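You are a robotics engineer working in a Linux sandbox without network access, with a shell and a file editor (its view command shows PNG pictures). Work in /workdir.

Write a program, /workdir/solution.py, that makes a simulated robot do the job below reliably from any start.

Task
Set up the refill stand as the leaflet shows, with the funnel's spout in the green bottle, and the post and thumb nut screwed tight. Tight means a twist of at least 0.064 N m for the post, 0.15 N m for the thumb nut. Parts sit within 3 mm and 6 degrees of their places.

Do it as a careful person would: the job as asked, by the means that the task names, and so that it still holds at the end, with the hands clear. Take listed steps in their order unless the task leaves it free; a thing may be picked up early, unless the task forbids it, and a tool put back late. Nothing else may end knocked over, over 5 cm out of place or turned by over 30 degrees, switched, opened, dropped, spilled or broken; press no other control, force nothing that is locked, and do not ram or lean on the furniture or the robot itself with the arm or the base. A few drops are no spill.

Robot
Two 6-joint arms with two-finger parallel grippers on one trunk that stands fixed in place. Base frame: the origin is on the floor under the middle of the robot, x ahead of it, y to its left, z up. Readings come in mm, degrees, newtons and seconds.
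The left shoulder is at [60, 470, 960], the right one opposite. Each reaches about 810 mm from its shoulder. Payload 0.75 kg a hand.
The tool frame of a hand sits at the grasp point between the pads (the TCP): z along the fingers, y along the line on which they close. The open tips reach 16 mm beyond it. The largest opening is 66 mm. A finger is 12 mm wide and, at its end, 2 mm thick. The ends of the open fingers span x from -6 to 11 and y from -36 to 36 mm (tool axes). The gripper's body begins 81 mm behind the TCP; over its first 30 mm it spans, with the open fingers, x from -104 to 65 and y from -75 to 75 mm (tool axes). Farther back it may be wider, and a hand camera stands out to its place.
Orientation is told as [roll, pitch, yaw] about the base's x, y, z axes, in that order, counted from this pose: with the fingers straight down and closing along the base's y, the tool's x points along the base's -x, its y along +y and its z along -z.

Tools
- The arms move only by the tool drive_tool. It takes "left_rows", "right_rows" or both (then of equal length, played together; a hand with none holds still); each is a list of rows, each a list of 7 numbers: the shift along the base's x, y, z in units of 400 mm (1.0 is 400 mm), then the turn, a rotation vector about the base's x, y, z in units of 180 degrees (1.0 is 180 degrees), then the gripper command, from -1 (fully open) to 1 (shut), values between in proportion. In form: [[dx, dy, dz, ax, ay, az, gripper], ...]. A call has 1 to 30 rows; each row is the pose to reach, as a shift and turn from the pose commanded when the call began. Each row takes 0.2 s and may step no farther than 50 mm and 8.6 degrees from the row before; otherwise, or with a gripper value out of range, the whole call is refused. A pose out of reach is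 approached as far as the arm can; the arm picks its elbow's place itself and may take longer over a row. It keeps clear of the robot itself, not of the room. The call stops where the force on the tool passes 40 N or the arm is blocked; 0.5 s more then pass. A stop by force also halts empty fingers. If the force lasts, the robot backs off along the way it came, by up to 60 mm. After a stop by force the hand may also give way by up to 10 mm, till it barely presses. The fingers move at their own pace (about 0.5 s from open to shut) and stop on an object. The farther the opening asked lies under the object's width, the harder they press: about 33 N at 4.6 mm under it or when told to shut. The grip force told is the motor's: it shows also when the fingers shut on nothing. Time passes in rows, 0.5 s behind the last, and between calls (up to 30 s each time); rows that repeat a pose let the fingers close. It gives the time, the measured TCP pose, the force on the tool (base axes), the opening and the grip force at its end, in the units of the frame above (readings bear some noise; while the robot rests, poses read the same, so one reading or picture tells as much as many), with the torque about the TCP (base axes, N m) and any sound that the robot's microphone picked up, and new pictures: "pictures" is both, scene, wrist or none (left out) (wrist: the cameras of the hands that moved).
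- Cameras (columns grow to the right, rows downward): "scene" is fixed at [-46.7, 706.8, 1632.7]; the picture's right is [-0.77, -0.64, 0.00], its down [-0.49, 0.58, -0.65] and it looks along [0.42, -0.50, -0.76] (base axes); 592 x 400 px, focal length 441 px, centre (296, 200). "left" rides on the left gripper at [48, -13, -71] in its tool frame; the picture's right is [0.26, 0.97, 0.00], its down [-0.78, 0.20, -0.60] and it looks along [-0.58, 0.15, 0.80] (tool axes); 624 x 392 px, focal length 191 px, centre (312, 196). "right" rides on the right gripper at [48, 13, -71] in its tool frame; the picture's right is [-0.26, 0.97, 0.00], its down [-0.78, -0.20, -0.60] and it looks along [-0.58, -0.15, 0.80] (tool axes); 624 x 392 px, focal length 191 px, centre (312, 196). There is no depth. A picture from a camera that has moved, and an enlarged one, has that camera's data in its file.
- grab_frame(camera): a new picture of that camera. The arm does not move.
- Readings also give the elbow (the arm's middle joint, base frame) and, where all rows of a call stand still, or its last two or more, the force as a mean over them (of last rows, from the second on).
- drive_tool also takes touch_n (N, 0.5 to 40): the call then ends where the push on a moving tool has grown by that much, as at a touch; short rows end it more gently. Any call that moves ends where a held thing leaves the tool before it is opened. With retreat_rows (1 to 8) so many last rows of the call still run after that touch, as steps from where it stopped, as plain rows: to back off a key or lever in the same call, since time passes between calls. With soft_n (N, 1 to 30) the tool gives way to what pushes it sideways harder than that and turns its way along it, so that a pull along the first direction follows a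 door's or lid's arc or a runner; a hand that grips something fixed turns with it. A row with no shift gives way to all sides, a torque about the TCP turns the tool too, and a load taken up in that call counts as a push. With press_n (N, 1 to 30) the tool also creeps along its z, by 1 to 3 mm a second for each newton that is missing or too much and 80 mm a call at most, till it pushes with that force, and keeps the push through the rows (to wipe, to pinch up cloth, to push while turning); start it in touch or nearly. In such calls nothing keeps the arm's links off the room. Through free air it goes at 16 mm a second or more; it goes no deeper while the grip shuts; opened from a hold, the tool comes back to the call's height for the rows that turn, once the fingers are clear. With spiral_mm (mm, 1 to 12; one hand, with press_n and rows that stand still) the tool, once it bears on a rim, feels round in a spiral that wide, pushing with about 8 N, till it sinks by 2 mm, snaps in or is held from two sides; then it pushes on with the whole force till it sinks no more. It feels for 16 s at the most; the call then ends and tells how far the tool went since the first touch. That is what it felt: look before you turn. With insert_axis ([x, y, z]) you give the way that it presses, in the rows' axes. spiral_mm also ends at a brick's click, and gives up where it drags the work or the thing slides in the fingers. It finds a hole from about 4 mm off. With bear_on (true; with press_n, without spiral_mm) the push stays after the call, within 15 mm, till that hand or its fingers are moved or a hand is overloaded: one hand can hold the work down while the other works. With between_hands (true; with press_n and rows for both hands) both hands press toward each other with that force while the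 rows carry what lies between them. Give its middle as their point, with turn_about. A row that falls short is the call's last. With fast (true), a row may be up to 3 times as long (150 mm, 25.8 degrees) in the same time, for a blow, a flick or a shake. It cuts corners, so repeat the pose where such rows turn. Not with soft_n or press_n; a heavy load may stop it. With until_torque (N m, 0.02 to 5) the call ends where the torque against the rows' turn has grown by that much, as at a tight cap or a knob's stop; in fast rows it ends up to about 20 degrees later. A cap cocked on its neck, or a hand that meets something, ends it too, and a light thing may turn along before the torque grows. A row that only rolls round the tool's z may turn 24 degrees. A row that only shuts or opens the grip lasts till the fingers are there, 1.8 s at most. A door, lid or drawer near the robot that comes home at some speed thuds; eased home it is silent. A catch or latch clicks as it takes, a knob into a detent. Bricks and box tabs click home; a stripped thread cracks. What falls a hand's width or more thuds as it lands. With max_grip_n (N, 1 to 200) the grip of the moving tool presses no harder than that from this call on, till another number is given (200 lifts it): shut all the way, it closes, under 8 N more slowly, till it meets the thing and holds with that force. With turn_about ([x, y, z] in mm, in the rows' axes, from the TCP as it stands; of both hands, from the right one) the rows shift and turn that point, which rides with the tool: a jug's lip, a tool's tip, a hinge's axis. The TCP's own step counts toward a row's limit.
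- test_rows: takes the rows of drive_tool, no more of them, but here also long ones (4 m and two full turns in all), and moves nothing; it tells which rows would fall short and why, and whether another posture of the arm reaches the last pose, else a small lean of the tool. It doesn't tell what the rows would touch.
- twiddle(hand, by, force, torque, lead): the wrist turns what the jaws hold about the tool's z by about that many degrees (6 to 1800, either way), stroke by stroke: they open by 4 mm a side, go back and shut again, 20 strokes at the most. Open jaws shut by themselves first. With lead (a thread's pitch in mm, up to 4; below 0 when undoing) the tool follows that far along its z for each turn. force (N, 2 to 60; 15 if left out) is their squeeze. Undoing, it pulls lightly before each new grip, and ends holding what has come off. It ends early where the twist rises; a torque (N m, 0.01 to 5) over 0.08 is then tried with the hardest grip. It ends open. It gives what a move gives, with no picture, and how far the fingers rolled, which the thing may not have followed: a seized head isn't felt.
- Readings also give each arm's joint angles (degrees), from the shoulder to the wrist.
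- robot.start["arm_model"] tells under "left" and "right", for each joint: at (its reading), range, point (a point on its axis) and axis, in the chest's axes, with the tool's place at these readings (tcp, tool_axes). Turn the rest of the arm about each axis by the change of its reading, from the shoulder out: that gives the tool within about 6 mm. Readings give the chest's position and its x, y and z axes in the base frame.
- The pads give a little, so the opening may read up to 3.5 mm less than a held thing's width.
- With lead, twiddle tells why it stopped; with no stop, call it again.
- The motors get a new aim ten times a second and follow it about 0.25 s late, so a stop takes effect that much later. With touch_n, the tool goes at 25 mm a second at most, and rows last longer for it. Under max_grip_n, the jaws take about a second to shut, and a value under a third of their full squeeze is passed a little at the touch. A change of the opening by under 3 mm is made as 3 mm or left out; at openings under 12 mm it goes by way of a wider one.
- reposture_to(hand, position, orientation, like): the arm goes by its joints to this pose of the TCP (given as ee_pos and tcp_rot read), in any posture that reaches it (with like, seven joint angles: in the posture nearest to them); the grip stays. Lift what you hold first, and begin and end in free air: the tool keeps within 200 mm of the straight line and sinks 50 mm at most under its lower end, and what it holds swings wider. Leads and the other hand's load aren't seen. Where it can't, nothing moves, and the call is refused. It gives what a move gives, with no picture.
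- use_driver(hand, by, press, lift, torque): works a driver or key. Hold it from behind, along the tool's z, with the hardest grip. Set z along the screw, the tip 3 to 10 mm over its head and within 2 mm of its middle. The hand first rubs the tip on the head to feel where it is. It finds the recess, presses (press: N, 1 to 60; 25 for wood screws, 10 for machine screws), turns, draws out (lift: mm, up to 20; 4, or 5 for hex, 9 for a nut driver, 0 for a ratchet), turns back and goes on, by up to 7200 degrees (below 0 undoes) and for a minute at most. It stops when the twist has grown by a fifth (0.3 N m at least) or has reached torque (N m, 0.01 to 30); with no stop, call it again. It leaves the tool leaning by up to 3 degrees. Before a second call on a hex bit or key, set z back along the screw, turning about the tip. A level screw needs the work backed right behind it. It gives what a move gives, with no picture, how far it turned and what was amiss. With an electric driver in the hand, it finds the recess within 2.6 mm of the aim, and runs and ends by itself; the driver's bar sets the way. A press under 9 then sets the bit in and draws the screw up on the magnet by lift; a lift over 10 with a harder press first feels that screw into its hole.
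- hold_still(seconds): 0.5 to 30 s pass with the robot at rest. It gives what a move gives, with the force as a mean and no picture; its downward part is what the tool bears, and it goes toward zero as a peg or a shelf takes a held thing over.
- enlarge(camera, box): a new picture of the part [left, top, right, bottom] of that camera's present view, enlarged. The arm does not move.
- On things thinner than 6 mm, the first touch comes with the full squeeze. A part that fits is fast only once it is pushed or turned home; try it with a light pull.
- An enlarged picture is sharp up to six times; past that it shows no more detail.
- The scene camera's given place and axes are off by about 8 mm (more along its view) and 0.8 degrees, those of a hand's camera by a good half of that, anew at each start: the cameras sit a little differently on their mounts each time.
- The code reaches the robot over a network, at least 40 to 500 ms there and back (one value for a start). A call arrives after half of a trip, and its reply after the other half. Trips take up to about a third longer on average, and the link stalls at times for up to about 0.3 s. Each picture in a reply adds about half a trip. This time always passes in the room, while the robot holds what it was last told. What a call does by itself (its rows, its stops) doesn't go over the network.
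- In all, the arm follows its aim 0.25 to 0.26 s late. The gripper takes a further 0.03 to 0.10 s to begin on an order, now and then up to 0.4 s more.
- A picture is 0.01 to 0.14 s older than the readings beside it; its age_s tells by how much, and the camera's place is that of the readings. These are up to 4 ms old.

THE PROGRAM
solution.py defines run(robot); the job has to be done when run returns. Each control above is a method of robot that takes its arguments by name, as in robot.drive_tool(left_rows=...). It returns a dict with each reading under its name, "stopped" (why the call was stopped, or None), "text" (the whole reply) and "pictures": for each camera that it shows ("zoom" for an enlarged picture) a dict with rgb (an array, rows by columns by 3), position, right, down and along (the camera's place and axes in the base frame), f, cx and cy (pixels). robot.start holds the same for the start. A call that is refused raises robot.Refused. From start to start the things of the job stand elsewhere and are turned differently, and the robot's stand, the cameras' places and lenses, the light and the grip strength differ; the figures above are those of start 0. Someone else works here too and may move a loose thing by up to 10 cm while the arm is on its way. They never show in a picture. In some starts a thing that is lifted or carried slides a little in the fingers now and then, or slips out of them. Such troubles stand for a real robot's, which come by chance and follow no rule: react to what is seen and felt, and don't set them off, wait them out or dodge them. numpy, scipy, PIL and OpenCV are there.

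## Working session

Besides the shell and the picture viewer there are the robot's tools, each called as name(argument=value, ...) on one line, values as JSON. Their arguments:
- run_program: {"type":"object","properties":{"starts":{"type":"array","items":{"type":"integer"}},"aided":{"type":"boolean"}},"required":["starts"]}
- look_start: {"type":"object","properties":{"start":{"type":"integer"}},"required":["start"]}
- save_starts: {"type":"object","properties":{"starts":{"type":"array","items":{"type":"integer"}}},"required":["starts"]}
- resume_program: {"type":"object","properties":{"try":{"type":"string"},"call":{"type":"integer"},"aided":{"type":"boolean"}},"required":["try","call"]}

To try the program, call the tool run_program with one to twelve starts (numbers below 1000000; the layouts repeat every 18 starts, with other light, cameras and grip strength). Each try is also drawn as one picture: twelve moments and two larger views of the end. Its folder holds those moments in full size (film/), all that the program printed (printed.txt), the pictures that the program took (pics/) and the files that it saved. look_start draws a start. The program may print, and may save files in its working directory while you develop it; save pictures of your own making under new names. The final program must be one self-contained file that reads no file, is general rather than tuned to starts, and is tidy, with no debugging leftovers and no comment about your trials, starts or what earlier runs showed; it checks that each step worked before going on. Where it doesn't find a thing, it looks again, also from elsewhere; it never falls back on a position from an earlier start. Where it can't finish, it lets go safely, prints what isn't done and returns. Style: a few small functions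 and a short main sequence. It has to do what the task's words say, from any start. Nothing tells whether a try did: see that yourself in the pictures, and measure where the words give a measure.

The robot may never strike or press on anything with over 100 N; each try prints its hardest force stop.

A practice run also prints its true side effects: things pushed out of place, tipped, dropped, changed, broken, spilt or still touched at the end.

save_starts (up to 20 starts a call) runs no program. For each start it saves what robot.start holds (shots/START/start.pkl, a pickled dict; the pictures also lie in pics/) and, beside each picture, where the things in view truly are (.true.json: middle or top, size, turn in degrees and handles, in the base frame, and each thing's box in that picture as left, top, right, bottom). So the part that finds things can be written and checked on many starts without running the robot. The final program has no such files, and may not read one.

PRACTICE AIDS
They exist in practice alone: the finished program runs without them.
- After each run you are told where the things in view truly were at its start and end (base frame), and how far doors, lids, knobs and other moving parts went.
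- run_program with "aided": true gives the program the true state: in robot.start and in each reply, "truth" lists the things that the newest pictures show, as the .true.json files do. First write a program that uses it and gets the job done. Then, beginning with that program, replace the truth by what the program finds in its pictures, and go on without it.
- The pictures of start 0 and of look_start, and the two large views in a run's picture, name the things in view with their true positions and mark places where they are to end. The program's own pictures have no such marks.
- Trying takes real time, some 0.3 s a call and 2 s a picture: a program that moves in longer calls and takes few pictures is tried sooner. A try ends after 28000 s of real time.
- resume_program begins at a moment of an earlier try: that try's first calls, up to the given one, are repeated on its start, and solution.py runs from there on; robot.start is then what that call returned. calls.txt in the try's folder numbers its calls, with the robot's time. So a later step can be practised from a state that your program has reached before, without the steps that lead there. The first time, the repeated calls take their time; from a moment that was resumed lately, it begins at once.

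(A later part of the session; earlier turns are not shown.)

```bash
cd /workdir; wc -l src/*.py; cat src/h_job.py
```

```text
   156 src/a_kin.py
    70 src/b_shapes.py
   181 src/c_vision.py
   226 src/d_belief.py
   211 src/e_arm.py
   242 src/f_find.py
   253 src/g_plan.py
   118 src/g_push.py
   570 src/h_job.py
  2027 total
# ---------------------------------------------------------------- the job

class Seat(collections.namedtuple('Seat', 'mate local drop')):
    """A place on another thing, and how far a part sinks into it from the first touch."""

    def pose(self, belief):
        return belief[self.mate] @ self.local

    def shifted(self, d):
        return Seat(self.mate, self.local @ pose(d), self.drop - d[2])

    def raised(self, height):
        return self.shifted(height * UP)


SEATS = {name: Seat(mate, pose([x, 0, z]), drop) for name, mate, x, z, drop in [
    ('post', 'foot', STUD, 16, 14), ('sleeve', 'foot', STUD, 16, 166), ('cup', 'foot', RECESS, 10.5, 6),
    ('bottle', 'cup', 0, 4, 20), ('ring arm', 'foot', STUD, 134, 48), ('thumb nut', 'foot', STUD, 164, 18),
    ('funnel', 'ring arm', RECESS - STUD, -39.7, 50), ('strainer', 'funnel', 0, 73.7, 10),
    ('lid', 'strainer', 0, 13.6, 7)]}
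HOLDERS = {'post': Seat('post board', pose([-45, 65, BOARD]), 45), 'funnel': Seat('funnel board', pose([55, 60, 14]), 48)}
# For each threaded part: the length of its thread, and in N m the twist that ends a stroke and the least at a slip.
THREADS = {'post': (4, 0.06, 0.05), 'thumb nut': (7, 0.1, 0.18)}
STEPS = [('survey', 'table'), ('position', 'foot'),
         *((verb, name) for name in SEATS for verb in ('mount', 'screw')[:1 + (name in THREADS)]), ('inspect', 'stand')]
OWN = {'right': ['post board', 'foot', 'post', 'sleeve', 'ring arm', 'thumb nut'],
       'left': ['funnel board', 'leaflet', 'cup', 'bottle', 'strainer', 'funnel', 'lid']}
VIEWS = {'right': [(260, -300, 0, 0), (330, -310, 0, 12), (290, -130, 20, 8), (250, -400, -15, 5), (420, -200, 10, 28)],
         'left': [(260, 200, 0, 0), (330, 210, 0, 12), (290, 70, -20, 8), (250, 300, 15, 5), (420, 130, -10, 28)]}


def parking(side):
    return pose([240, 0.95 * SHOULDER[side][1], 1070], aim(0))


def overview(side):
    return [pose([x, y, 1040], aim(azimuth, tilt)) for x, y, azimuth, tilt in VIEWS[side]]


def alike(name, A, B):
    """Whether two poses of a thing are about the same."""
    return cKDTree(apply(A, SKIN[name])).query(apply(B, SKIN[name]))[0].max() < 8


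def first_seat(name):
    """Where a part is set: a threaded one on the start of its thread."""
    return SEATS[name].raised(THREADS.get(name, [0])[0])


class Job:
    def __init__(self, robot):
        self.belief, self.done = Belief(), set()
        self.arms = {side: Arm(robot, self.belief, side) for side in SIDES}

    def todo(self):
        return [step for step in STEPS if step not in self.done]

    def holder(self):
        return next((arm for arm in self.arms.values() if arm.held), None)

    def away(self):
        """The arms that are not parked."""
        return [arm for arm in self.arms.values() if norm(arm.tool[:3, 3] - parking(arm.side)[:3, 3]) > 60]

    def use(self, side):
        """Gives an arm, with the other one out of its way."""
        for arm in self.away():
            if arm.side != side:
                arm.travel(parking(arm.side))
        return self.arms.get(side)

    # ---- looking

    def views(self, side, poses):
        arm, pics = self.use(side), []
        arm.fingers(66)
        for T in poses:
            arm.travel(T)
            arm.calibrate()
            pics += arm.pictures()
        return pics

    def survey(self, _):
        belief, pics = self.belief, {}
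        belief.anchor.clear()
        for side in SIDES:
            pics[side], board = self.views(side, overview(side)), OWN[side][0]
            if not (find(belief, pics[side][:2], board) or find(belief, pics[side], board)):
                raise Trouble('the %s is not found' % board)
            observe(belief, pics[side][2:], [board])
        if find(belief, pics['right'], 'foot'):
            tie(belief, pics['left'], 'foot')
        for side in SIDES:
            observe(belief, pics[side], list(belief.anchor))
        unsure = [name for side in SIDES for name in OWN[side]
                  if name not in belief and find(belief, pics[side], name, self.hints(name)) < SURE - 0.03]
        for name in filter(SEATS.__contains__, unsure):
            with contextlib.suppress(Trouble):
                self.review(name)

    def hints(self, name):
        """The seats in which a part may be sitting."""
        due = name in SEATS and all(('mount', n) in self.done for n in itertools.takewhile(name.__ne__, SEATS))
        seats = HOLDERS.get(name), due and first_seat(name), due and name in THREADS and SEATS[name]
        return [seat.pose(self.belief) for seat in seats if seat and seat.mate in self.belief]

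    def captive(self, name):
        """Whether a part is threaded on the stand or has another one on top of it."""
        if name in OWN['right']:
            return ('screw' if name in THREADS else 'mount', name) in self.done
        return any(seat.mate == name and ('mount', part) in self.done for part, seat in SEATS.items())

    def play(self, name):
        """How far a thing may have strayed, along and about its parent's axes."""
        if self.belief.anchor[name][0] in SIDES:
            return [5, 1, 5, 2, 9, 2]
        return [.5, .5, 2, 1, 1, 12] if self.captive(name) else [7, 7, 2, 2, 2, 5] if name in SEATS else [7, 7, 0, 0, 0, 5]

    def refind(self, pics, name, surely_gone):
        """Finds a thing anew, and reopens the step that its new place undoes."""
        belief = self.belief
        before, was = belief.state(), [belief[name]] if name in belief else []
        if self.captive(name):
            if name == 'ring arm':
                swung = rank(clues(belief, pics, name), [was[0] @ pose(R=rz(a)) for a in range(0, 360, 4)], 0)[0][1]
                belief.move(name, swung)
            score, state = search(belief, pics, name, self.play(name))
            belief.restore(state if score > SURE else before)
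        elif find(belief, pics, name, was + self.hints(name), fallen=True) < SURE and not surely_gone:
            belief.restore(before)
        elif not (was and name in belief and alike(name, was[0], belief[name])):
            self.done.discard(('mount', name))
            if name == 'foot' and ('screw', 'thumb nut') not in self.done:
                self.done.discard(('position', 'foot'))
        elif ('mount', name) in self.done:
            belief.restore(before)

    def review(self, name):
        """Looks round where a thing was, then from afar, and finds anew whatever is not where it was."""
        belief, busy = self.belief, self.holder()
        place = middle(belief, name if name in belief else OWN['right' if name in OWN['right'] else 'left'][0])
        sides = sorted((s for s in SIDES if not self.arms[s].held), key=lambda s: norm(place - SHOULDER[s]))
        for side, poses in [(sides[0], plan_views(belief, sides[0], place))] + [(s, overview(s)) for s in sides]:
            pics = self.views(side, poses)
            belief.age(side)
            for n in filter(belief.__contains__, (*BOARDS, 'foot')):
                belief.loosen(n, [1.5, 1.5, 0, 0, 0, 1])
            for group in ('foot', *BOARDS), reversed(SEATS):
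                scores = observe(belief, pics, [n for n in belief.anchor if n != 'leaflet'])
                note('review', name, scores)
                for n in group:
                    score = likeness(belief, scores, n, n != name)
                    if score < (SURE + 0.06 if n == name else LIKE) and n != (busy and busy.held):
                        self.refind(pics, n, n == name and score < LIKE and n not in BOARDS)
            if name in belief and 'foot' in belief:
                return
        raise Trouble('the %s is not found' % name, name)

    def inspect(self, _):
        self.review('lid')
        self.check_ring()
        if len(self.todo()) > 1:
            raise Trouble('the %s is out of its seat' % self.todo()[0][1])

    def see(self, arm, name, place=None):
        """Looks, and insists that the thing and the foot are about where they are believed to be."""
        belief = self.belief
        if arm.held:
            belief.loosen(arm.held, [1, .3, 1, .5, 2, .5])
        size = 8 + norm(np.ptp(SKIN[name], axis=0)) / 2.4
        scores = arm.look((middle(belief, name), size) if place is None else (place, 45))
        for n in {name: 0, 'foot': 0} if place is not None else [name]:
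            score = likeness(belief, scores, n, n == 'foot')
            if score < SURE:
                again, state = search(belief, arm.pics, n, self.play(n))
                note('again', n, again)
                if again > max(SURE, score + 0.06):
                    belief.restore(state)
                elif score < LIKE and not (n == arm.held and arm.holds()):
                    raise Trouble('the %s is not where it was' % n, n)
        if place is None and proves_flipped(belief, arm.pics, name):
            raise Trouble('the %s is the other way up' % name, name)

    def offset(self, name, seat):
        """A part's pose in the frame of a seat."""
        return inv(seat.pose(self.belief)) @ self.belief[name]

    def sits(self, name, seat):
        T = self.offset(name, seat)
        note('sits', name, T[:3, 3], angle(T[:3, 2], UP), bearing(T[:, 0]))
        beside, above, lean = (5, 4.5, 10) if name in OWN['right'] else (3, 3, 5)
        swung = name == 'ring arm' and abs(self.ring_miss()) > 35
        return norm(T[:2, 3]) < beside and -25 < T[2, 3] < above and angle(T[:3, 2], UP) < lean and not swung

    # ---- the foot

    def push(self, push, length):
        """Pushes the foot with the shut fingers or drags it by its stud; false if it does not get far."""
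        belief, (place, direction), plan = self.belief, PUSHES[push], plan_push(self.belief, push, length)
        if not plan:
            note('no plan', push)
            return False
        arm, free_way = self.use(plan.side), STANDOFF * (not plan.width)
        arm.fingers(plan.width)
        arm.travel(shift(belief['foot'] @ plan.grasp, 45 * UP))
        for height in (20, 0):
            self.see(arm, 'foot')
            arm.reach(shift(belief['foot'] @ plan.grasp, height * UP), 1.5)
        if plan.width and not 4 < arm.squeeze(HARD) < 12:
            raise Trouble('the stud is not gripped', 'foot')
        foot = belief['foot']
        way = arm.shove(foot @ plan.grasp, foot[:3, :3] @ direction, free_way + length) @ foot[:3, :3] - free_way * direction
        arm.fingers(plan.width)
        arm.line(shift(arm.tool, 55 * UP), mm=15)
        if way @ direction > 0:
            belief.move('foot', foot @ pushed(place, way / norm(way), norm(way)))
        note('pushed', push, length, way @ direction, belief['foot'][:3, 3], bearing(belief['foot'][:, 0]), way)
        belief.loosen('foot', [6, 6, .1, .1, .1, 5])
        self.see(arm, 'foot')
        note('   seen', belief['foot'][:3, 3], bearing(belief['foot'][:, 0]))
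        return way @ direction > 0.4 * length

    def position(self, _):
        """Frees the foot of parts that touch it, and brings it to where both hands can work on it."""
        belief, barred = self.belief, []
        for name in loose_parts(belief):
            if foot_gaps(belief['foot'], shadow(belief, [name])).min() < 8:
                self.set_aside(name)
        for _ in range(30):
            series = push_series(belief, barred)
            if not series:
                break
            if not self.push(*series[0]):
                barred.append(marks(belief['foot'])[series[0][0]])
        note('awkward', awkwardness(belief['foot']))

    # ---- moving parts

    def approach(self, arm, name, grasp, width, extra=()):
        """Brings the open fingers round a thing, looking twice on the way."""
        arm.fingers(opening(width))
        arm.travel(backed(self.belief[name] @ grasp, 50), extra)
        for back in (22, 0):
            self.see(arm, name)
            arm.reach(backed(self.belief[name] @ grasp, back), 1.2)

    def grasp(self, arm, name, plan):
        self.approach(arm, name, plan.grasp, plan.width)
        T, arm.width = self.belief[name], plan.width
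        arm.squeeze(HARD if name in OWN['right'] else GENTLE)
        if not arm.holds():
            raise Trouble('the %s is not gripped' % name, name)
        off = (inv(arm.tool) @ T @ plan.grasp)[1, 3]
        self.belief.put(name, shift(T, -off * arm.tool[:3, 1]), [2, 1, 1.5, 2, 3, 2], arm.side)
        arm.held, arm.source = name, arm.tool

    def lift(self, arm):
        arm.must(arm.line(shift(arm.tool, rise(self.belief, arm.held, self.belief[arm.held]) * UP), mm=9))

    def pick(self, name, plan):
        """Gives the arm of the plan with the part in its hand, lifted clear or taken over from the other hand."""
        note('plan', name, plan[:2], angle(plan.grasp[:3, 2], -UP), plan.width, plan.giver and 'relay')
        if plan.giver:
            giver, arm = self.pick(name, plan.giver), self.arms[plan.side]
            giver.travel(plan.meeting)
            self.see(giver, name)
            self.grasp(arm, name, plan)
            giver.let_go()
            giver.travel(parking(giver.side), [apply(self.belief[name], SKIN[name])])
        else:
            arm = self.use(plan.side)
            self.grasp(arm, name, plan)
            self.lift(arm)
        self.see(arm, name)
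        note('in hand', (inv(arm.tool) @ self.belief[name])[:3, 3], (inv(arm.tool) @ self.belief[name])[:3, 2], arm.gap)
        return arm

    def over(self, arm, seat, height):
        """The tool's pose that has the held part upright at this height over a seat."""
        T = self.offset(arm.held, seat)
        R = np.eye(3) if arm.held == 'ring arm' else swing(T[:3, 2], UP) @ T[:3, :3]
        return seat.pose(self.belief) @ pose(height * UP, R) @ inv(self.belief[arm.held]) @ arm.tool

    def lower(self, arm, seat):
        """Lowers the held part till it bears; where it catches, the push grows a little and leans toward the axis."""
        at, catches, against = self.offset(arm.held, seat)[:3, 3], 0, np.zeros(3)
        axes = seat.pose(self.belief)[:3, :3]
        home, lowest = shift(arm.tool, -axes @ at), at[2]
        while catches < 4 and lowest > -12:
            goal = against + max(lowest - 7 - 1.5 * catches, min(lowest, 0) - 5) * UP
            arm.must(arm.line(shift(home, axes @ goal), mm=4, free=False))
            at, push = self.offset(arm.held, seat)[:3, 3], arm.reply[arm.side + '_force'][2]
            catches, lowest = (catches + 1) * (lowest - at[2] < 1.5), min(lowest, at[2])
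            against = np.clip(against - at * [1, 1, 0], -4, 4) * (catches > 0)
            note('down', at, arm.reply[arm.side + '_force'], catches)
            if push > (7 if at[2] > seat.drop - 2.5 else 16) or at[2] < 2 and (catches or push > 6):
                return

    def insert(self, arm, seat):
        """Lines the held part up over a seat and lowers it; where it stops short, lifts it and aims a little aside."""
        belief, name, tool, aside = self.belief, arm.held, plan_place(arm, seat), np.zeros(3)

        def look():
            self.see(arm, name, apply(seat.pose(belief), seat.drop * UP))
            return self.offset(name, seat)[:3, 3]

        if tool is None:
            raise Trouble('the %s cannot be set down as it is held' % name)
        arm.travel(seat.raised(seat.drop + 22).pose(belief) @ tool)
        at = look()
        for attempt in range(8):
            free, goal = at[2] > seat.drop - 7, seat.shifted(aside)
            arm.must(arm.line(self.over(arm, goal, (seat.drop if free else at[2]) + 7), mm=6, free=free))
            look()
            if free:
                arm.hover((inv(arm.tool) @ belief[name])[:3, 3], apply(goal.pose(belief), (seat.drop + 2.5) * UP))
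            note('lined up', int(free) * 1., self.offset(name, seat)[:3, 3], angle(self.offset(name, seat)[:3, 2], UP), aside)
            self.lower(arm, goal)
            belief.loosen(name, np.ones(6))
            belief.loosen('foot', [.7, .7, 0, 0, 0, .5])
            at = look()
            note('seen', self.offset(name, seat)[:3, 3], angle(self.offset(name, seat)[:3, 2], UP))
            if at[2] < max(2.5, min(15, seat.drop) * (0.6 if attempt else 0.33)):
                return
            missed = at[2] > seat.drop - 7 and norm(at[:2]) > 1.2
            aside = np.clip(aside - at * [.7, .7, 0], -2.5, 2.5) if missed else 1.2 * rz(137 * attempt)[:, 0]
        raise Trouble('the %s does not go in' % name)

    def release(self, arm, parent=None):
        name, T = arm.held, self.belief[arm.held]
        self.belief.put(name, T, [1.5, 1.5, 2, 1.5, 1.5, 2], parent)
        arm.ease()
        arm.let_go()
        self.see(arm, name)

    def spots(self, name):
        """Free seats on the table and the boards, the handiest first."""
        belief, out = self.belief, [HOLDERS[name]] if name in HOLDERS else []
        places = grid((max(240, shadow(belief, BOARDS)[:, 0].min()), 480), (-350, 350), 15)
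        rim = places[:, None] + [rz(a)[:, 0] * (np.abs(SKIN[name][:, 0]).max() + 10) for a in range(0, 360, 30)]
        places[:, 2] = floor_at(belief, places)
        tubes = [seat.pose(belief)[:3, 3] for seat in HOLDERS.values()]
        others = np.vstack([shadow(belief, [n for n in belief.anchor if n not in (name, *BOARDS)]), *tubes])
        room = cKDTree(others[:, :2]).query(places[:, :2])[0] - np.abs(SKIN[name][:, 0]).max()
        score = np.minimum(room, 70) - norm(places - belief[name][:3, 3], axis=1) / 12
        score[(np.ptp(floor_at(belief, rim), axis=1) > 0) | (room < 15)] = -np.inf
        while len(out) < 6 and score.max() > -np.inf and name not in HOLDERS:
            place = places[score.argmax()]
            out += [Seat('post board', inv(belief['post board']) @ pose(place, rz(yaw)), 3)
                    for yaw in range(0, 360, 90 if name == 'ring arm' else 360)]
            score[norm(places - place, axis=1) < 60] = -np.inf
        return out

    def set_aside(self, name, planners=(plan_move, plan_relay), then=None):
        """Stands a part upright on a free spot, from which it can be brought to the seat then; false if it can't."""
        belief = self.belief
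        for planner, spot in itertools.product(planners, self.spots(name)):
            plan = planner(belief, name, belief[name], spot)
            note('aside', spot.pose(belief)[:3, 3], plan and plan[:2])
            if plan and (then is None or plan_move(belief, name, spot.pose(belief), then)):
                arm = self.pick(name, plan)
                self.insert(arm, spot)
                self.release(arm)
                return True
        return False

    def fetch(self, name, seat):
        """Gives an arm that holds the part so that it can go into the seat."""
        belief = self.belief
        for planner in plan_move, plan_relay:
            plan = planner(belief, name, belief[name], seat)
            if not plan and self.set_aside(name, [planner], seat):
                plan = plan_move(belief, name, belief[name], seat)
            if plan:
                return self.pick(name, plan)
        self.done.discard(('position', 'foot'))
        raise Trouble('no hand can bring the %s to its place' % name, name)

    def set_in(self, name, seat):
        arm = self.holder() or self.fetch(name, seat)
        self.insert(self.use(arm.side), seat)
        self.release(arm, 'foot')
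        if not self.sits(name, seat):
            raise Trouble('the %s does not sit right' % name, name)

    def mount(self, name):
        belief, seat = self.belief, first_seat(name)
        if self.holder() or not self.sits(name, seat):
            self.set_in(name, seat)
            if name == 'thumb nut' and self.offset(name, seat)[2, 3] < -4.5:
                self.turn_nut_over()
        belief.put(name, belief[name], [.5, .5, .5, .5, .5, 1], 'foot')
        if name == 'funnel':
            self.check_ring()

    def turn_nut_over(self):
        """The nut's thread takes only one way up, and its two faces look alike."""
        turn_over(self.belief, 'thumb nut')
        self.set_in('thumb nut', first_seat('thumb nut'))

    # ---- screwing

    def ring_miss(self):
        """The angle by which the ring arm points past the recess."""
        return bearing(self.offset('ring arm', SEATS['ring arm'])[:, 0])

    def check_ring(self):
        if abs(self.ring_miss()) > 2.5:
            self.done.discard(('screw', 'thumb nut'))
            raise Trouble('the ring is not over the bottle')

    def centre_ring(self, helper):
        """Has the hand that holds the ring swing it over the recess."""
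        belief, length = self.belief, RECESS - STUD
        for _ in range(15):
            belief.loosen('ring arm', [0, 0, .1, .5, .5, 1.5])
            self.see(helper, 'ring arm', apply(belief['ring arm'], [length, 0, -20]))
            T, before, miss = belief['ring arm'], helper.tool[:3, 3], self.ring_miss()
            note('ring miss', miss)
            if abs(miss) > 0.6:
                step = rz(-np.clip(miss, -8, 8))[:, 0] - [1, 0, 0]
                helper.settle(np.zeros(3), before + T[:3, :3] @ step * length, 0.6, 3)
                belief.move('ring arm', T @ pose(R=rz(np.degrees((helper.tool[:3, 3] - before) @ T[:3, 1] / length))))
            if abs(miss) < 4:
                return

    def regrip(self, arm, name, roll, left, helper=None):
        """Opens, turns the wrist back, and grips again right on the axis, with left mm of thread to go."""
        belief, seat, (height, arm.width) = self.belief, SEATS[name], GRIPS[name][0]
        arm.fingers(arm.width + 14)
        arm.must(arm.roll(roll))
        belief.loosen('foot', [2, 2, .05, .05, .05, 1.5])
        belief.put(name, seat.raised(left).pose(belief), [.3, .3, 1.2 if helper else 0.4, .5, .5, 1], 'foot')
        if helper:
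            self.centre_ring(helper)
        self.see(arm, 'foot', apply(seat.pose(belief), height * UP))
        miss = arm.settle(8 * UP, apply(seat.pose(belief), (height + 1.5 + left / 2) * UP), 0.6, 4)
        note('regrip', miss, self.offset(name, seat)[:3, 3])
        if miss > 5 or abs(arm.squeeze(HARD) - arm.width + 1) > 2.5:
            raise Trouble('the %s is not gripped' % name, name)

    def wind(self, arm, name, left, helper):
        """Turns a part down the last mm of its thread, stroke by stroke; the thin post has to feel tight twice.

        Gives whether it is tight, and whether the last stroke ran free."""
        belief, seat, (length, twist, enough) = self.belief, SEATS[name], THREADS[name]
        home, felt = seat.pose(belief)[:3, 3], False
        for _ in range(length + 7):
            self.regrip(arm, name, -150, left, helper)
            creep = (seat.pose(belief)[:3, 3] - home) * [1, 1, 0]
            free = arm.roll(150, -1.8 * UP - creep * min(0.6, 4 / (norm(creep) + 1e-6)), until_torque=twist)
            note('stroke', free, arm.q[5], creep, arm.reply['right_moment'], arm.droop)
            if not arm.holds():
                raise Trouble('the fingers slid off the %s' % name, name)
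            left = max(0, left - (arm.q[5] + 150) / 290)
            if not free or left == 0 and not helper:
                self.regrip(arm, name, -30, left, helper)
                felt, before = arm.tighten(enough), felt or helper
                if felt and before:
                    return True, False
        return False, free

    def screw(self, name):
        belief, seat, length, width = self.belief, SEATS[name], THREADS[name][0], GRIPS[name][0][1]
        for part in 'lid', 'strainer', 'funnel':
            if part in belief.family('foot') and self.sits(part, SEATS[part]):
                self.done.discard(('mount', part))
                self.set_aside(part)
        arm, helper = self.use('right'), self.arms['left'] if name != 'post' else None
        left = np.clip(self.offset(name, seat)[2, 3], 0, length) if helper else length
        belief.put(name, seat.raised(left).pose(belief), [.3, .3, 1, .5, .5, 1], 'foot')
        self.approach(arm, name, plan_twist(belief, arm.side, name), width)
        if helper:
            self.approach(helper, 'ring arm', plan_steady(belief, helper.side), 46, [apply(belief['post'], SWEEP)])
            if abs(helper.squeeze(8) - 45) > 4:
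                raise Trouble('the ring is not gripped', 'ring arm')
            if left < 3 and abs(self.ring_miss()) > 1.5:
                self.regrip(arm, name, 100, left)
                arm.roll(-100, 0.7 * UP)
        tight, spins = self.wind(arm, name, left, helper)
        arm.fingers(opening(width))
        belief.loosen('foot', [2, 2, .05, .05, .05, 1.5])
        belief.put(name, seat.pose(belief), [.3, .3, .3, .3, .3, 1], 'foot')
        if helper:
            helper.let_go(66)
            belief.loosen('ring arm', [0, 0, .1, .5, .5, 1.5])
            self.see(helper, 'ring arm')
            helper.travel(parking(helper.side), [apply(belief['post'], SWEEP)])
            note('ring miss', self.ring_miss())
        arm.line(backed(arm.tool, 50), mm=12)
        self.see(arm, 'foot')
        if not tight:
            if helper and spins:
                self.turn_nut_over()
            raise Trouble('the %s is not tight' % name)
        if helper:
            self.check_ring()

    # ---- coping

    def free_hands(self):
        """Draws the hands back and lifts what they hold clear; gives the name of a part that has left the fingers."""
        belief, dropped = self.belief, None
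        for arm in self.arms.values():
            arm.pause()
            if arm.held and not arm.holds():
                dropped, T = arm.held, belief[arm.held]
                belief.put(dropped, pose([T[0, 3], T[1, 3], TABLE + BOARD]), [2, 2, 2, 2, 2, 2])
                arm.held = None
        for arm in self.away():
            if not arm.held:
                arm.let_go(min(66, max(arm.gap + 16, opening(arm.width))))
        if self.holder() and self.holder().tool[2, 3] < 1050:
            self.lift(self.holder())
        return dropped

    def unload(self):
        """Sets a held part down on a free spot, or else back where it was taken."""
        arm = self.holder() and self.use(self.holder().side)
        if arm:
            spot = next((spot for spot in self.spots(arm.held) if plan_place(arm, spot) is not None), None)
            if spot:
                self.insert(arm, spot)
            else:
                arm.travel(shift(arm.source, 65 * UP))
                arm.line(arm.source, mm=8, free=False)
            self.release(arm)

    def recover(self, lost, failures):
        """Gets the hands out of a trouble and looks again at the thing that it was about."""
        lost, arm = self.free_hands() or lost, self.holder()
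        if arm and (failures > 1 or lost != arm.held):
            self.unload()
        if lost in SHAPES and not self.holder():
            self.review(lost)

    def work(self):
        """Takes the steps in their order. After a trouble it looks again and goes on with the first step not done."""
        failures, lost = collections.Counter(), None
        while self.todo() and failures[self.todo()[0]] < 8:
            verb, name = step = self.todo()[0]
            try:
                if lost:
                    self.recover(lost, failures[step])
                    lost = None
                else:
                    note('STEP', *step)
                    getattr(self, verb)(name)
                    self.done.add(step)
            except Exception as trouble:
                print('Trying again: %s.' % trouble)
                note('TROUBLE', trouble, getattr(trouble, 'about', None) if isinstance(trouble, Trouble) else __import__('traceback').format_exc())
                lost = getattr(trouble, 'about', None) or lost or name
                failures[step] += 1

    def finish(self):
        """Empties and parks the hands."""
        for _ in range(3):
                if self.todo():
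                    self.free_hands()
                    self.unload()
                return self.use(None)


def run(robot):
    job = Job(robot)
    job.work()
    job.finish()
    print('Not done: %s.' % ', '.join('%s the %s' % step for step in job.todo()) if job.todo() else 'The stand is set up.')
```

```bash
cd /workdir; cat src/e_arm.py src/g_plan.py
```

```text
# ---------------------------------------------------------------- moving an arm

FRICTION = np.array([.15, .6, .42, .22, .2, .05])
GENTLE, HARD = 20, 200  # grips in N
AMPLE = 0.25  # a twist in N m


def read_pose(reply, side):
    return pose(reply[side + '_ee_pos'], Rot.from_euler('xyz', reply[side + '_tcp_rot'], degrees=True).as_matrix() @ DOWN)


def steps(A, B, mm, deg):
    """The poses of a straight move from A to B."""
    d = between(A, B)
    n = int(max(norm(d[:3]) / mm, norm(d[3:]) / deg)) + 1
    return [nudge(A, d * (i + 1) / n) for i in range(n)]


class Arm:
    """An arm that is told true poses. Each joint's aim leads it by its droop and by its friction band."""

    def __init__(self, robot, belief, side):
        self.robot, self.belief, self.side = robot, belief, side
        self.grip, self.held, self.width, self.source, self.calibrated = -1., None, 0, None, False
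        self.droop, self.slack = np.zeros(6), np.zeros(6)
        self.resume(robot.start)
        shot = robot.start['pictures'][side]
        U, _, V = np.linalg.svd(np.column_stack([shot['right'], shot['down'], shot['along']]))
        belief.mount[side] = inv(read_pose(robot.start, side)) @ pose(shot['position'], U @ V)

    @property
    def tool(self):
        return self.belief[self.side]

    def take(self, reply):
        self.q = self.belief.motors[self.side] = inverse(self.side, read_pose(reply, self.side))
        self.gap, self.reply = reply[self.side + '_finger_gap'], reply

    def resume(self, reply):
        """Carries on after a call that leaves the commanded pose unknown, by commanding anew where the arm is."""
        self.take(reply)
        self.sent, self.slack = forward(self.side, self.q + self.droop), np.zeros(6)
        angles = Rot.from_matrix(self.sent[:3, :3] @ DOWN).as_euler('xyz', degrees=True)
        try:
            self.take(self.robot.reposture_to(hand=self.side, position=self.sent[:3, 3].tolist(),
                                              orientation=angles.tolist(), like=reply[self.side + '_joint angles']))
        except self.robot.Refused as refusal:
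            note('REFUSED', refusal)
            self.sent, self.droop = forward(self.side, self.q), np.zeros(6)

    def must(self, done):
        if not done:
            raise Trouble('the %s arm was stopped' % self.side)

    def pause(self):
        self.take(self.robot.hold_still(seconds=0.5))

    def send(self, poses, **options):
        """Commands these poses; false if the arm was stopped on the way."""
        while poses:
            rows = [[*between(self.sent, T) / np.repeat([400, 180], 3), self.grip] for T in poses[:30]]
            try:
                reply = self.robot.drive_tool(**{self.side + '_rows': rows}, **options)
            except self.robot.Refused as refusal:
                raise Trouble('a move was refused: %s' % refusal)
            self.take(reply)
            self.sent, poses = poses[:30][-1], poses[30:]
            if reply['stopped'] or 'as far as the arm can' in reply['text']:
                self.resume(reply)
                return not (reply['stopped'] or poses)
        return True

    def play(self, path, free=True, share=1., give=0):
        """Runs through these motor angles, leading them by what a load makes them give. Free air teaches the droop."""
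        start, last, slack, poses = self.q, self.q, self.slack, [self.sent]
        for q in path:
            slack, last = np.clip(slack + (q - last) / 0.05, -1, 1), q
            lead = give + self.droop + FRICTION * (self.slack + share * (slack - self.slack))
            poses += steps(poses[-1], forward(self.side, q + lead), 49, 8.4)
        done = self.send(poses[1:] + poses[-1:])
        if done and free:
            lead = inverse(self.side, self.sent) - self.q
            self.slack = np.where(np.abs(self.q - start) > 0.3, slack, np.clip((lead - self.droop) / FRICTION, -1, 1))
            self.droop = lead - FRICTION * self.slack
        elif done:
            self.slack = slack
        return done

    def ease(self):
        """Stops pressing."""
        self.play([self.q], free=False)

    def line(self, T, mm=20, **options):
        return self.play([self.belief.motors_for(self.side, P) for P in steps(self.tool, T, mm, 6)], **options)

    def settle(self, point, target, within=0.6, tries=8):
        """Brings a point of the tool's frame onto a target by the three large joints, which move most finely."""
        weight, droop = np.array([1, 1, 0.4]), self.droop
        for _ in range(tries):
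            miss = (target - apply(self.tool, point)) * weight
            if norm(miss) < within:
                break
            J = carry(jacobian(self.side, self.q)[0], self.tool[:3, :3] @ point)[:3, :3] * weight[:, None]
            change = 0.8 * np.linalg.solve(J.T @ J + 0.5 * np.eye(3), J.T @ miss)
            self.must(self.play([self.q + np.r_[change, 0, 0, 0]], share=0.6))
            self.droop = np.clip(self.droop, droop - 2 * FRICTION, droop + 2 * FRICTION)
        return norm((target - apply(self.tool, point)) * weight)

    def hover(self, point, target):
        """Settles, and forgets what that has added to the droop: it is friction, and would drag the next move aside."""
        droop = self.droop
        self.settle(point, target)
        self.slack, self.droop = np.clip(self.slack + (self.droop - droop) / FRICTION, -1, 1), droop

    def reach(self, T, within):
        """Goes straight to T and insists on getting there."""
        droop = self.droop
        self.must(self.line(T, mm=10))
        if norm(T[:3, 3] - self.tool[:3, 3]) > 12 or self.settle(np.zeros(3), T[:3, 3], within, 4) > 3.5:
            self.droop = droop
            note('short by', between(self.tool, T))
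            raise Trouble('something is in the way of the %s hand' % self.side)

    def shove(self, start, direction, length):
        """Pushes along a line from the pose start, as hard as it takes to keep going; gives the way that the tool went."""
        gone, force, step = 0, 0, 10
        for _ in range(length // 3 + 8):
            (bend, soft), goal = bending(self.side, self.q, direction), min(gone + step, length + 2)
            moved = self.line(shift(start, goal * direction), mm=5, free=False, give=force * bend)
            way = self.tool[:3, 3] - start[:3, 3]
            gone, step = way @ direction, 10 if way @ direction > gone + 2.5 else 4
            note('shove', gone, force, soft, way - gone * direction, self.reply[self.side + '_force'])
            if not moved or gone > min(goal + 15, length - 3) or force > 22 or way[2] > 9:
                break
            force += min((goal - gone) / soft, 3) if step == 10 else 2.5
        self.resume(self.reply)
        return way * [1, 1, 0]

    def fingers(self, gap, **options):
        grip, self.grip = self.grip, float(np.clip(1 - gap / 33, -1, 1))
        if grip != self.grip or options:
            self.send([self.sent], **options)

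    def squeeze(self, force):
        """Shuts the fingers; gives the width of what they hold."""
        self.fingers(0, max_grip_n=force)
        self.pause()
        return self.gap

    def holds(self):
        return -4.5 < self.gap - self.width < 2.5

    def let_go(self, gap=None):
        """Opens the fingers and draws them back."""
        self.fingers(gap or opening(self.width))
        self.held = None
        self.line(backed(self.tool, 50), mm=12)

    def roll(self, to, move=np.zeros(3), **options):
        """Turns the last joint to this angle, while the tool shifts by move; false if it was stopped."""
        by = to - inverse(self.side, self.sent)[5]
        shares = np.linspace(0, 1, int(abs(by) / 23) + 2)[1:]
        return self.send([shift(self.sent @ pose(R=rz(by * s)), s * move) for s in shares], **options)

    def tighten(self, enough):
        """Turns on in small steps; true if the twist is ample, or if it is enough when the fingers slip."""
        felt = [0]
        while len(felt) < 12 and np.mean(felt[-2:]) < AMPLE:
            self.roll(inverse(self.side, self.sent)[5] + 7)
            self.pause()
            felt.append(self.reply[self.side + '_moment'][2])
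        note('twist', np.array(felt))
        return np.mean(felt[-2:]) >= AMPLE or np.mean(felt[4:]) >= enough

    def travel(self, T, extra=()):
        if all(board in self.belief for board in BOARDS):
            return self.must(self.play(plan_way(self, T, extra)))
        if self.tool[2, 3] < 1000:
            self.must(self.line(shift(self.tool, (1040 - self.tool[2, 3]) * UP), mm=40))
        self.must(self.play(joint_steps(self.q, self.belief.motors_for(self.side, T))))

    def shots(self, *spots):
        """A wide picture and one enlarged on each spot, a (place, radius)."""
        self.pause()
        wide = Picture(self.robot.grab_frame(camera=self.side)['pictures'][self.side], self.side, self.q)
        pics, camera = [wide], self.belief.camera(wide)[0]
        for place, radius in spots:
            local = apply(inv(camera), place)
            half = np.clip(wide.f * radius / max(local[2], 1), 33, 130) * wide.size / wide.size[1]
            centre = np.clip(wide.pixels(local), half, wide.size - half)
            corners = [int(v) for v in np.r_[centre - half, centre + half]]
            pics.append(Picture(self.robot.enlarge(camera=self.side, box=corners)['pictures']['zoom'], self.side, self.q))
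        return pics

    def pictures(self, *spots):
        return [pic.mask_fingers(self.belief.mount[self.side], self.gap) for pic in self.shots(*spots)]

    def look(self, *spots):
        """Updates the belief from new pictures; gives how well each thing in view looks as it should."""
        self.pics = self.pictures(*spots)
        self.belief.age(self.side)
        return observe(self.belief, self.pics, [n for n in self.belief.anchor if n != 'leaflet'])

    def calibrate(self):
        """Finds, once, how the camera sits on the hand."""
        if not self.calibrated:
            pics = self.shots((self.tool[:3, 3], 45))
            self.belief.mount[self.side], found = find_mount(pics, self.gap, self.belief.mount[self.side])
            self.calibrated = found > 0.7


# ---------------------------------------------------------------- planning grasps and ways

# For each part: the heights at which it may be held, each with its width there.
GRIPS = {'post': [(131, 12), (103, 12), (50, 12)], 'sleeve': [(106, 22), (85, 22), (40, 22)],
         'cup': [(18, 58), (6, 58)], 'bottle': [(68, 38), (52, 38), (22, 38)],
         'ring arm': [(21, 28), (25, 28), (9, 28)], 'thumb nut': [(10.5, 28), (4, 28)],
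         'funnel': [(78, 58), (41, 29.6)], 'strainer': [(19, 58), (4, 52)], 'lid': [(22.5, 18), (2, 46.6)]}
LEANS = 0, 10, -10, 20, -20, 30, -30, 45, -45, 60, -60, 75, -75, 90, -90
AZIMUTHS = range(0, 360, 15)
HULLS = [ConvexHull(h).equations for h in FINGER + PALM]
BEYOND = np.vstack([grid((-156, 180), (156, 300), 12) + z * UP for z in (20, 50, 80)])
PLATFORM = grid((100, 180), (-700, 700), 20) + 836 * UP
SWEEP = surface([lathe((25, 150), (42, 184), (62, 196), (66, 230), (82, 244), (117, 259), (117, 312), (55, 315),
                       (55, 400))], 12)


def hand_hulls(gap):
    return [(hull + [0, gap / 2, 0]) * [1, side, 1] for hull in FINGER for side in (-1, 1)] + PALM


def hand_skin(T, gap):
    """Points all over a hand."""
    return apply(T, np.vstack([np.linspace(a, b, int(norm(b - a) / 14) + 2)
                               for hull in hand_hulls(gap) for a, b in itertools.combinations(hull, 2)]))


def hand_room(T, gap, points):
    """How clear a hand is of these points; its body is given a wider berth than its fingers."""
    p, room = apply(inv(T), points), 99
    p = p[(p[:, 2] < 45) & (np.abs(p[:, 1]) < 105) & (p[:, 0] < 95) & (p[:, 0] > -180)]
    p[:, 1] = np.abs(p[:, 1])
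    for k, planes in enumerate(HULLS):
        offset, berth = (gap / 2, 0) if k < len(FINGER) else (0, 4)
        outside = planes[:, :3] @ p.T + (planes[:, 3] - planes[:, 1] * offset)[:, None]
        room = min(room, outside.max(0).min(initial=99) - berth)
    return room


class Scene:
    """What a hand has to keep clear of, as points; the things named are left out."""

    def __init__(self, belief, *without, extra=()):
        self.world = {n: T for n, T in belief.world().items() if n not in without}
        skins = [apply(T, SKIN[n]) for n, T in self.world.items()]
        points = np.vstack([apply(self.world['post board'], BEYOND), PLATFORM, *skins, *extra])
        self.points = points[points[:, 2] > TABLE + BOARD + 2]
        self.tree = cKDTree(self.points)
        self.boards = [(inv(self.world[b]), SHAPES[b][0][1][1, :2]) for b in BOARDS]

    def above_floor(self, points):
        over = sum((np.abs(apply(T, points)[:, :2]) < half + 4).all(1) for T, half in self.boards)
        return (points[:, 2] - TABLE - BOARD * over).min()

    def hand(self, T, gap):
        hulls = [apply(T, hull) for hull in hand_hulls(gap)]
        clear = min(self.above_floor(np.vstack(hulls[:4])) + 2, self.above_floor(np.vstack(hulls[4:])) - 6)
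        return clear if clear < 0 else min(clear, hand_room(T, gap, self.points))

    def thing(self, name, T):
        points = apply(T, SKIN[name][::2])
        return min(self.tree.query(points, distance_upper_bound=40)[0].min() - 2, self.above_floor(points))


def opening(width):
    return min(66, width + 22)


def hold(height, width, azimuth, tilt):
    """The tool's pose in the frame of a part that it holds at this height; a thin part is held by the very tips."""
    R = aim(azimuth, tilt)
    return pose(height * UP - R @ [2.5, 0, max(8, 19 - width / 2)], R)


def backed(T, distance):
    return shift(T, -distance * T[:3, 2])


def strain(belief, side, poses):
    """How awkward these poses are for an arm; infinite if one is out of its reach."""
    room = min(leeway(belief.motors_for(side, T)) for T in poses)
    return np.inf if room < 0 else max(0, 14 - room) ** 2 / 30


def stance(belief, sides, scene, tool, lift, gap, grace=0):
    """For each arm, what it costs to come to this pose with the fingers open and to rise from it by lift."""
    if tool[2, 2] > 0.2:
        return np.full(len(sides), np.inf)
    poses = [tool, backed(tool, 50), shift(tool, lift * UP), backed(tool, 20)]
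    reach, clear = np.array([strain(belief, side, poses[:3]) for side in sides]), 99
    for T in poses if reach.min() < np.inf else []:
        clear = min(clear, scene.hand(T, gap) + grace)
        if clear < 1.5:
            return reach + np.inf
    return reach + 30 / clear


def rise(belief, name, T):
    """How far a part is lifted from a pose to get it clear."""
    scene = Scene(belief, name)
    return 15 + next((h for h in range(15, 200, 10) if scene.thing(name, shift(T, h * UP)) > 6), 15)


Plan = collections.namedtuple('Plan', 'cost side grasp width giver meeting', defaults=[None] * 5)


def grasp_costs(belief, name, T, grips, leans, lift=None):
    """For each lean and grip: its own cost, its width, its grasps all round, and what each costs each arm at T."""
    scene, lift = Scene(belief, name, extra=[apply(T, SKIN[name])]), lift or rise(belief, name, T)
    for tilt, (k, (height, width)) in itertools.product(leans, enumerate(grips)):
        grasps = [hold(height, width, azimuth, tilt) for azimuth in AZIMUTHS]
        costs = np.array([stance(belief, SIDES, scene, T @ G, lift, opening(width)) for G in grasps])
        yield abs(tilt) / 12 + 2 * k + 2 * (tilt < 0) + 12 * (tilt > 60), width, grasps, costs


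def seat_costs(belief, name, seat):
    """The same in a seat, into which a round part goes at any turn."""
    for own, width, grasps, costs in grasp_costs(belief, name, seat.pose(belief), GRIPS[name][:-1], LEANS, seat.drop + 15):
        yield own, width, grasps, costs if name == 'ring arm' else np.tile(costs.min(0), (len(costs), 1))


def plan_move(belief, name, start, seat):
    """The easiest way for one hand to take a part from start and lower it into a seat; or None."""
    best, picks = Plan(np.inf), grasp_costs(belief, name, start, GRIPS[name][:-1], LEANS)
    for (own, width, grasps, place), pick in zip(seat_costs(belief, name, seat), picks):
        cost = own + pick[3] + place
        a, s = np.unravel_index(cost.argmin(), cost.shape)
        best = min(best, Plan(cost.min(), SIDES[s], grasps[a], width), key=lambda plan: plan.cost)
        if own > best.cost + 14:
            break
    return best if best.side else None


def plan_meeting(belief, name, giver, taker):
    """What it costs the hands to meet in the air on a part with these grasps, and the giver's pose there."""
    scene, best, across = Scene(belief, name), (np.inf, None), -np.sign(SHOULDER[giver.side][1])
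    for place, azimuth, tilt, roll in itertools.product([(310, 0, 1020), (350, 0, 1130)], (60, 90, 120), (30, 60, 90),
                                                        range(0, 360, 30)):
        give = pose(place, aim(across * azimuth, tilt) @ rz(roll))
        take = give @ inv(giver.grasp) @ taker.grasp
        if (give[1, 2] - take[1, 2]) * across > 1:
            cost = sum(strain(belief, p.side, [T, backed(T, 55)]) for p, T in ((giver, give), (taker, take)))
            if cost < best[0] and min(scene.hand(T, 66) for T in (give, take)) > 15:
                best = cost, give
    return best


def plan_relay(belief, name, start, seat):
    """A way for one hand to take a part from start and pass it to the other, which lowers it into a seat; or None."""
    def plans(options, k):
        return [Plan(own * k + costs[a, s], SIDES[s], grasps[a], width)
                for own, width, grasps, costs in options for a, s in zip(*np.nonzero(costs < np.inf))]

    givers = plans(grasp_costs(belief, name, start, GRIPS[name], range(-165, 181, 15)), 0)
    takers, pairs = plans(seat_costs(belief, name, seat), 1), []
    for giver in sorted(givers, key=lambda p: p.cost - 8 * p.grasp[2, 2])[:40:2]:
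        skin = np.vstack([hand_skin(giver.grasp, gap) for gap in (giver.width, opening(giver.width))])
        for taker in takers:
            facing = giver.grasp[:3, 2] @ taker.grasp[:3, 2]
            if taker.side != giver.side and facing < 0.1:
                pairs.append((giver.cost + taker.cost + 8 * facing, giver, taker, skin))
    found = []
    for cost, giver, taker, skin in sorted(pairs, key=lambda pair: pair[0]):
        if len(found) < 12 and all(hand_room(backed(taker.grasp, back), gap, skin) > 7
                                   for back, gap in ((0, taker.width), (0, opening(taker.width)), (25, 66))):
            extra, meeting = plan_meeting(belief, name, giver, taker)
            found.append(taker._replace(cost=cost + extra, giver=giver, meeting=meeting))
    return min((plan for plan in found if plan.cost < np.inf), key=lambda plan: plan.cost, default=None)


def plan_place(arm, seat):
    """The easiest pose of the tool, in the seat's frame, that has the held part in the seat; or None."""
    belief, name = arm.belief, arm.held
    goal, grasp = seat.pose(belief), inv(belief[name]) @ arm.tool
    scene = Scene(belief, name, extra=[apply(goal, SKIN[name])])
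    options = [pose(R=rz(a)) @ grasp for a in ([0] if name == 'ring arm' else range(0, 360, 5))]
    costs = [stance(belief, [arm.side], scene, goal @ G, seat.drop + 15, opening(arm.gap), 3)[0] for G in options]
    note('place', min(costs))
    return options[int(np.argmin(costs))] if min(costs) < np.inf else None


def plan_steady(belief, side):
    """The easiest pose, in the ring arm's frame, for holding the ring while the other hand turns the thumb nut."""
    scene = Scene(belief, extra=[apply(belief['post'], SWEEP)])
    options = [shift(hold(5, 46, a, tilt), [RECESS - STUD, 0, 0]) for a in AZIMUTHS for tilt in (-45, -55, -65, 75, 90)]
    costs = [stance(belief, [side], scene, belief['ring arm'] @ G, 0, 66)[0] + 3 * abs(G[0, 1]) for G in options]
    note('steady', min(costs))
    if min(costs) == np.inf:
        raise Trouble('the ring cannot be held')
    return options[int(np.argmin(costs))]


def plan_twist(belief, side, name):
    """The pose, in a threaded part's frame, in which the last joint is on its axis and in the middle of its range."""
    options = [pose((GRIPS[name][0][0] + 8.5) * UP, aim(a)) for a in AZIMUTHS]
    return min(options, key=lambda G: abs(belief.motors_for(side, belief[name] @ G)[5]))


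def plan_views(belief, side, place):
    """Poses from which a hand's camera sees a place from up to three sides."""
    scene, poses = Scene(belief), []
    for azimuth in bearing(place - SHOULDER[side]) + np.array([-40, 0, 40]):
        for distance, tilt in itertools.product((260, 330, 400), (-15, -35, 5)):
            R = aim(azimuth, tilt)
            T = pose(place - R @ (distance * ry(-47)[:, 2] + belief.mount[side][:3, 3]), R)
            if strain(belief, side, [T]) < 3 and scene.hand(T, 66) > 25 and T[2, 3] > TABLE + 150:
                poses.append(T)
                break
    return poses


def joint_steps(a, b):
    n = int(np.abs((b - a) / [4, 4, 4, 7, 7, 8]).max()) + 1
    return [a + (b - a) * (i + 1) / n for i in range(n)]


def plan_way(arm, T, extra=()):
    """Motor angles that take the hand, and what it holds, well clear of everything to T."""
    belief, side = arm.belief, arm.side
    other = hand_skin(belief[OTHER[side]], 50)
    scene, goal = Scene(belief, arm.held, extra=[other, *extra]), belief.motors_for(side, T)
    errors, carried = belief.x[belief.slot[side]], arm.held and inv(arm.tool) @ belief[arm.held]

    def clear(q):
        tool = true_tool(side, q, errors)[0]
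        return min(scene.hand(tool, arm.gap), scene.thing(arm.held, tool @ carried) if arm.held else 99)

    def raised(T, height, inward):
        toward = (SHOULDER[side] - T[:3, 3]) * [1, 1, 0]
        return belief.motors_for(side, shift(T, height * UP + inward * toward / norm(toward)))

    wanted, best = min(22, clear(arm.q) - 1, clear(goal) - 1), (-np.inf, None)
    halfway = true_tool(side, (arm.q + goal) / 2, errors)[0]
    top = max(arm.tool[2, 3], T[2, 3])
    routes = [[]]
    for height, inward in itertools.product((0, 35, 70, 110, 160, 220), (0, 50, 120)):
        ends = [raised(P, top + height - P[2, 3], inward) for P in (arm.tool, halfway, T)]
        routes += [ends[:1], ends[1:2], ends[2:], ends[::2], ends]
    for via in routes:
        if all(leeway(q) > -3 for q in via):
            stops = [arm.q, *via, goal]
            path, least = [q for a, b in zip(stops, stops[1:]) for q in joint_steps(a, b)], np.inf
            for q in path:
                least = min(least, clear(q))
                if least <= best[0]:
                    break
            best = max(best, (least, path), key=lambda b: b[0])
            if least >= wanted:
                break
    if best[0] < min(wanted, 4):
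        raise Trouble('no clear way for the %s hand' % side)
    return best[1]
```

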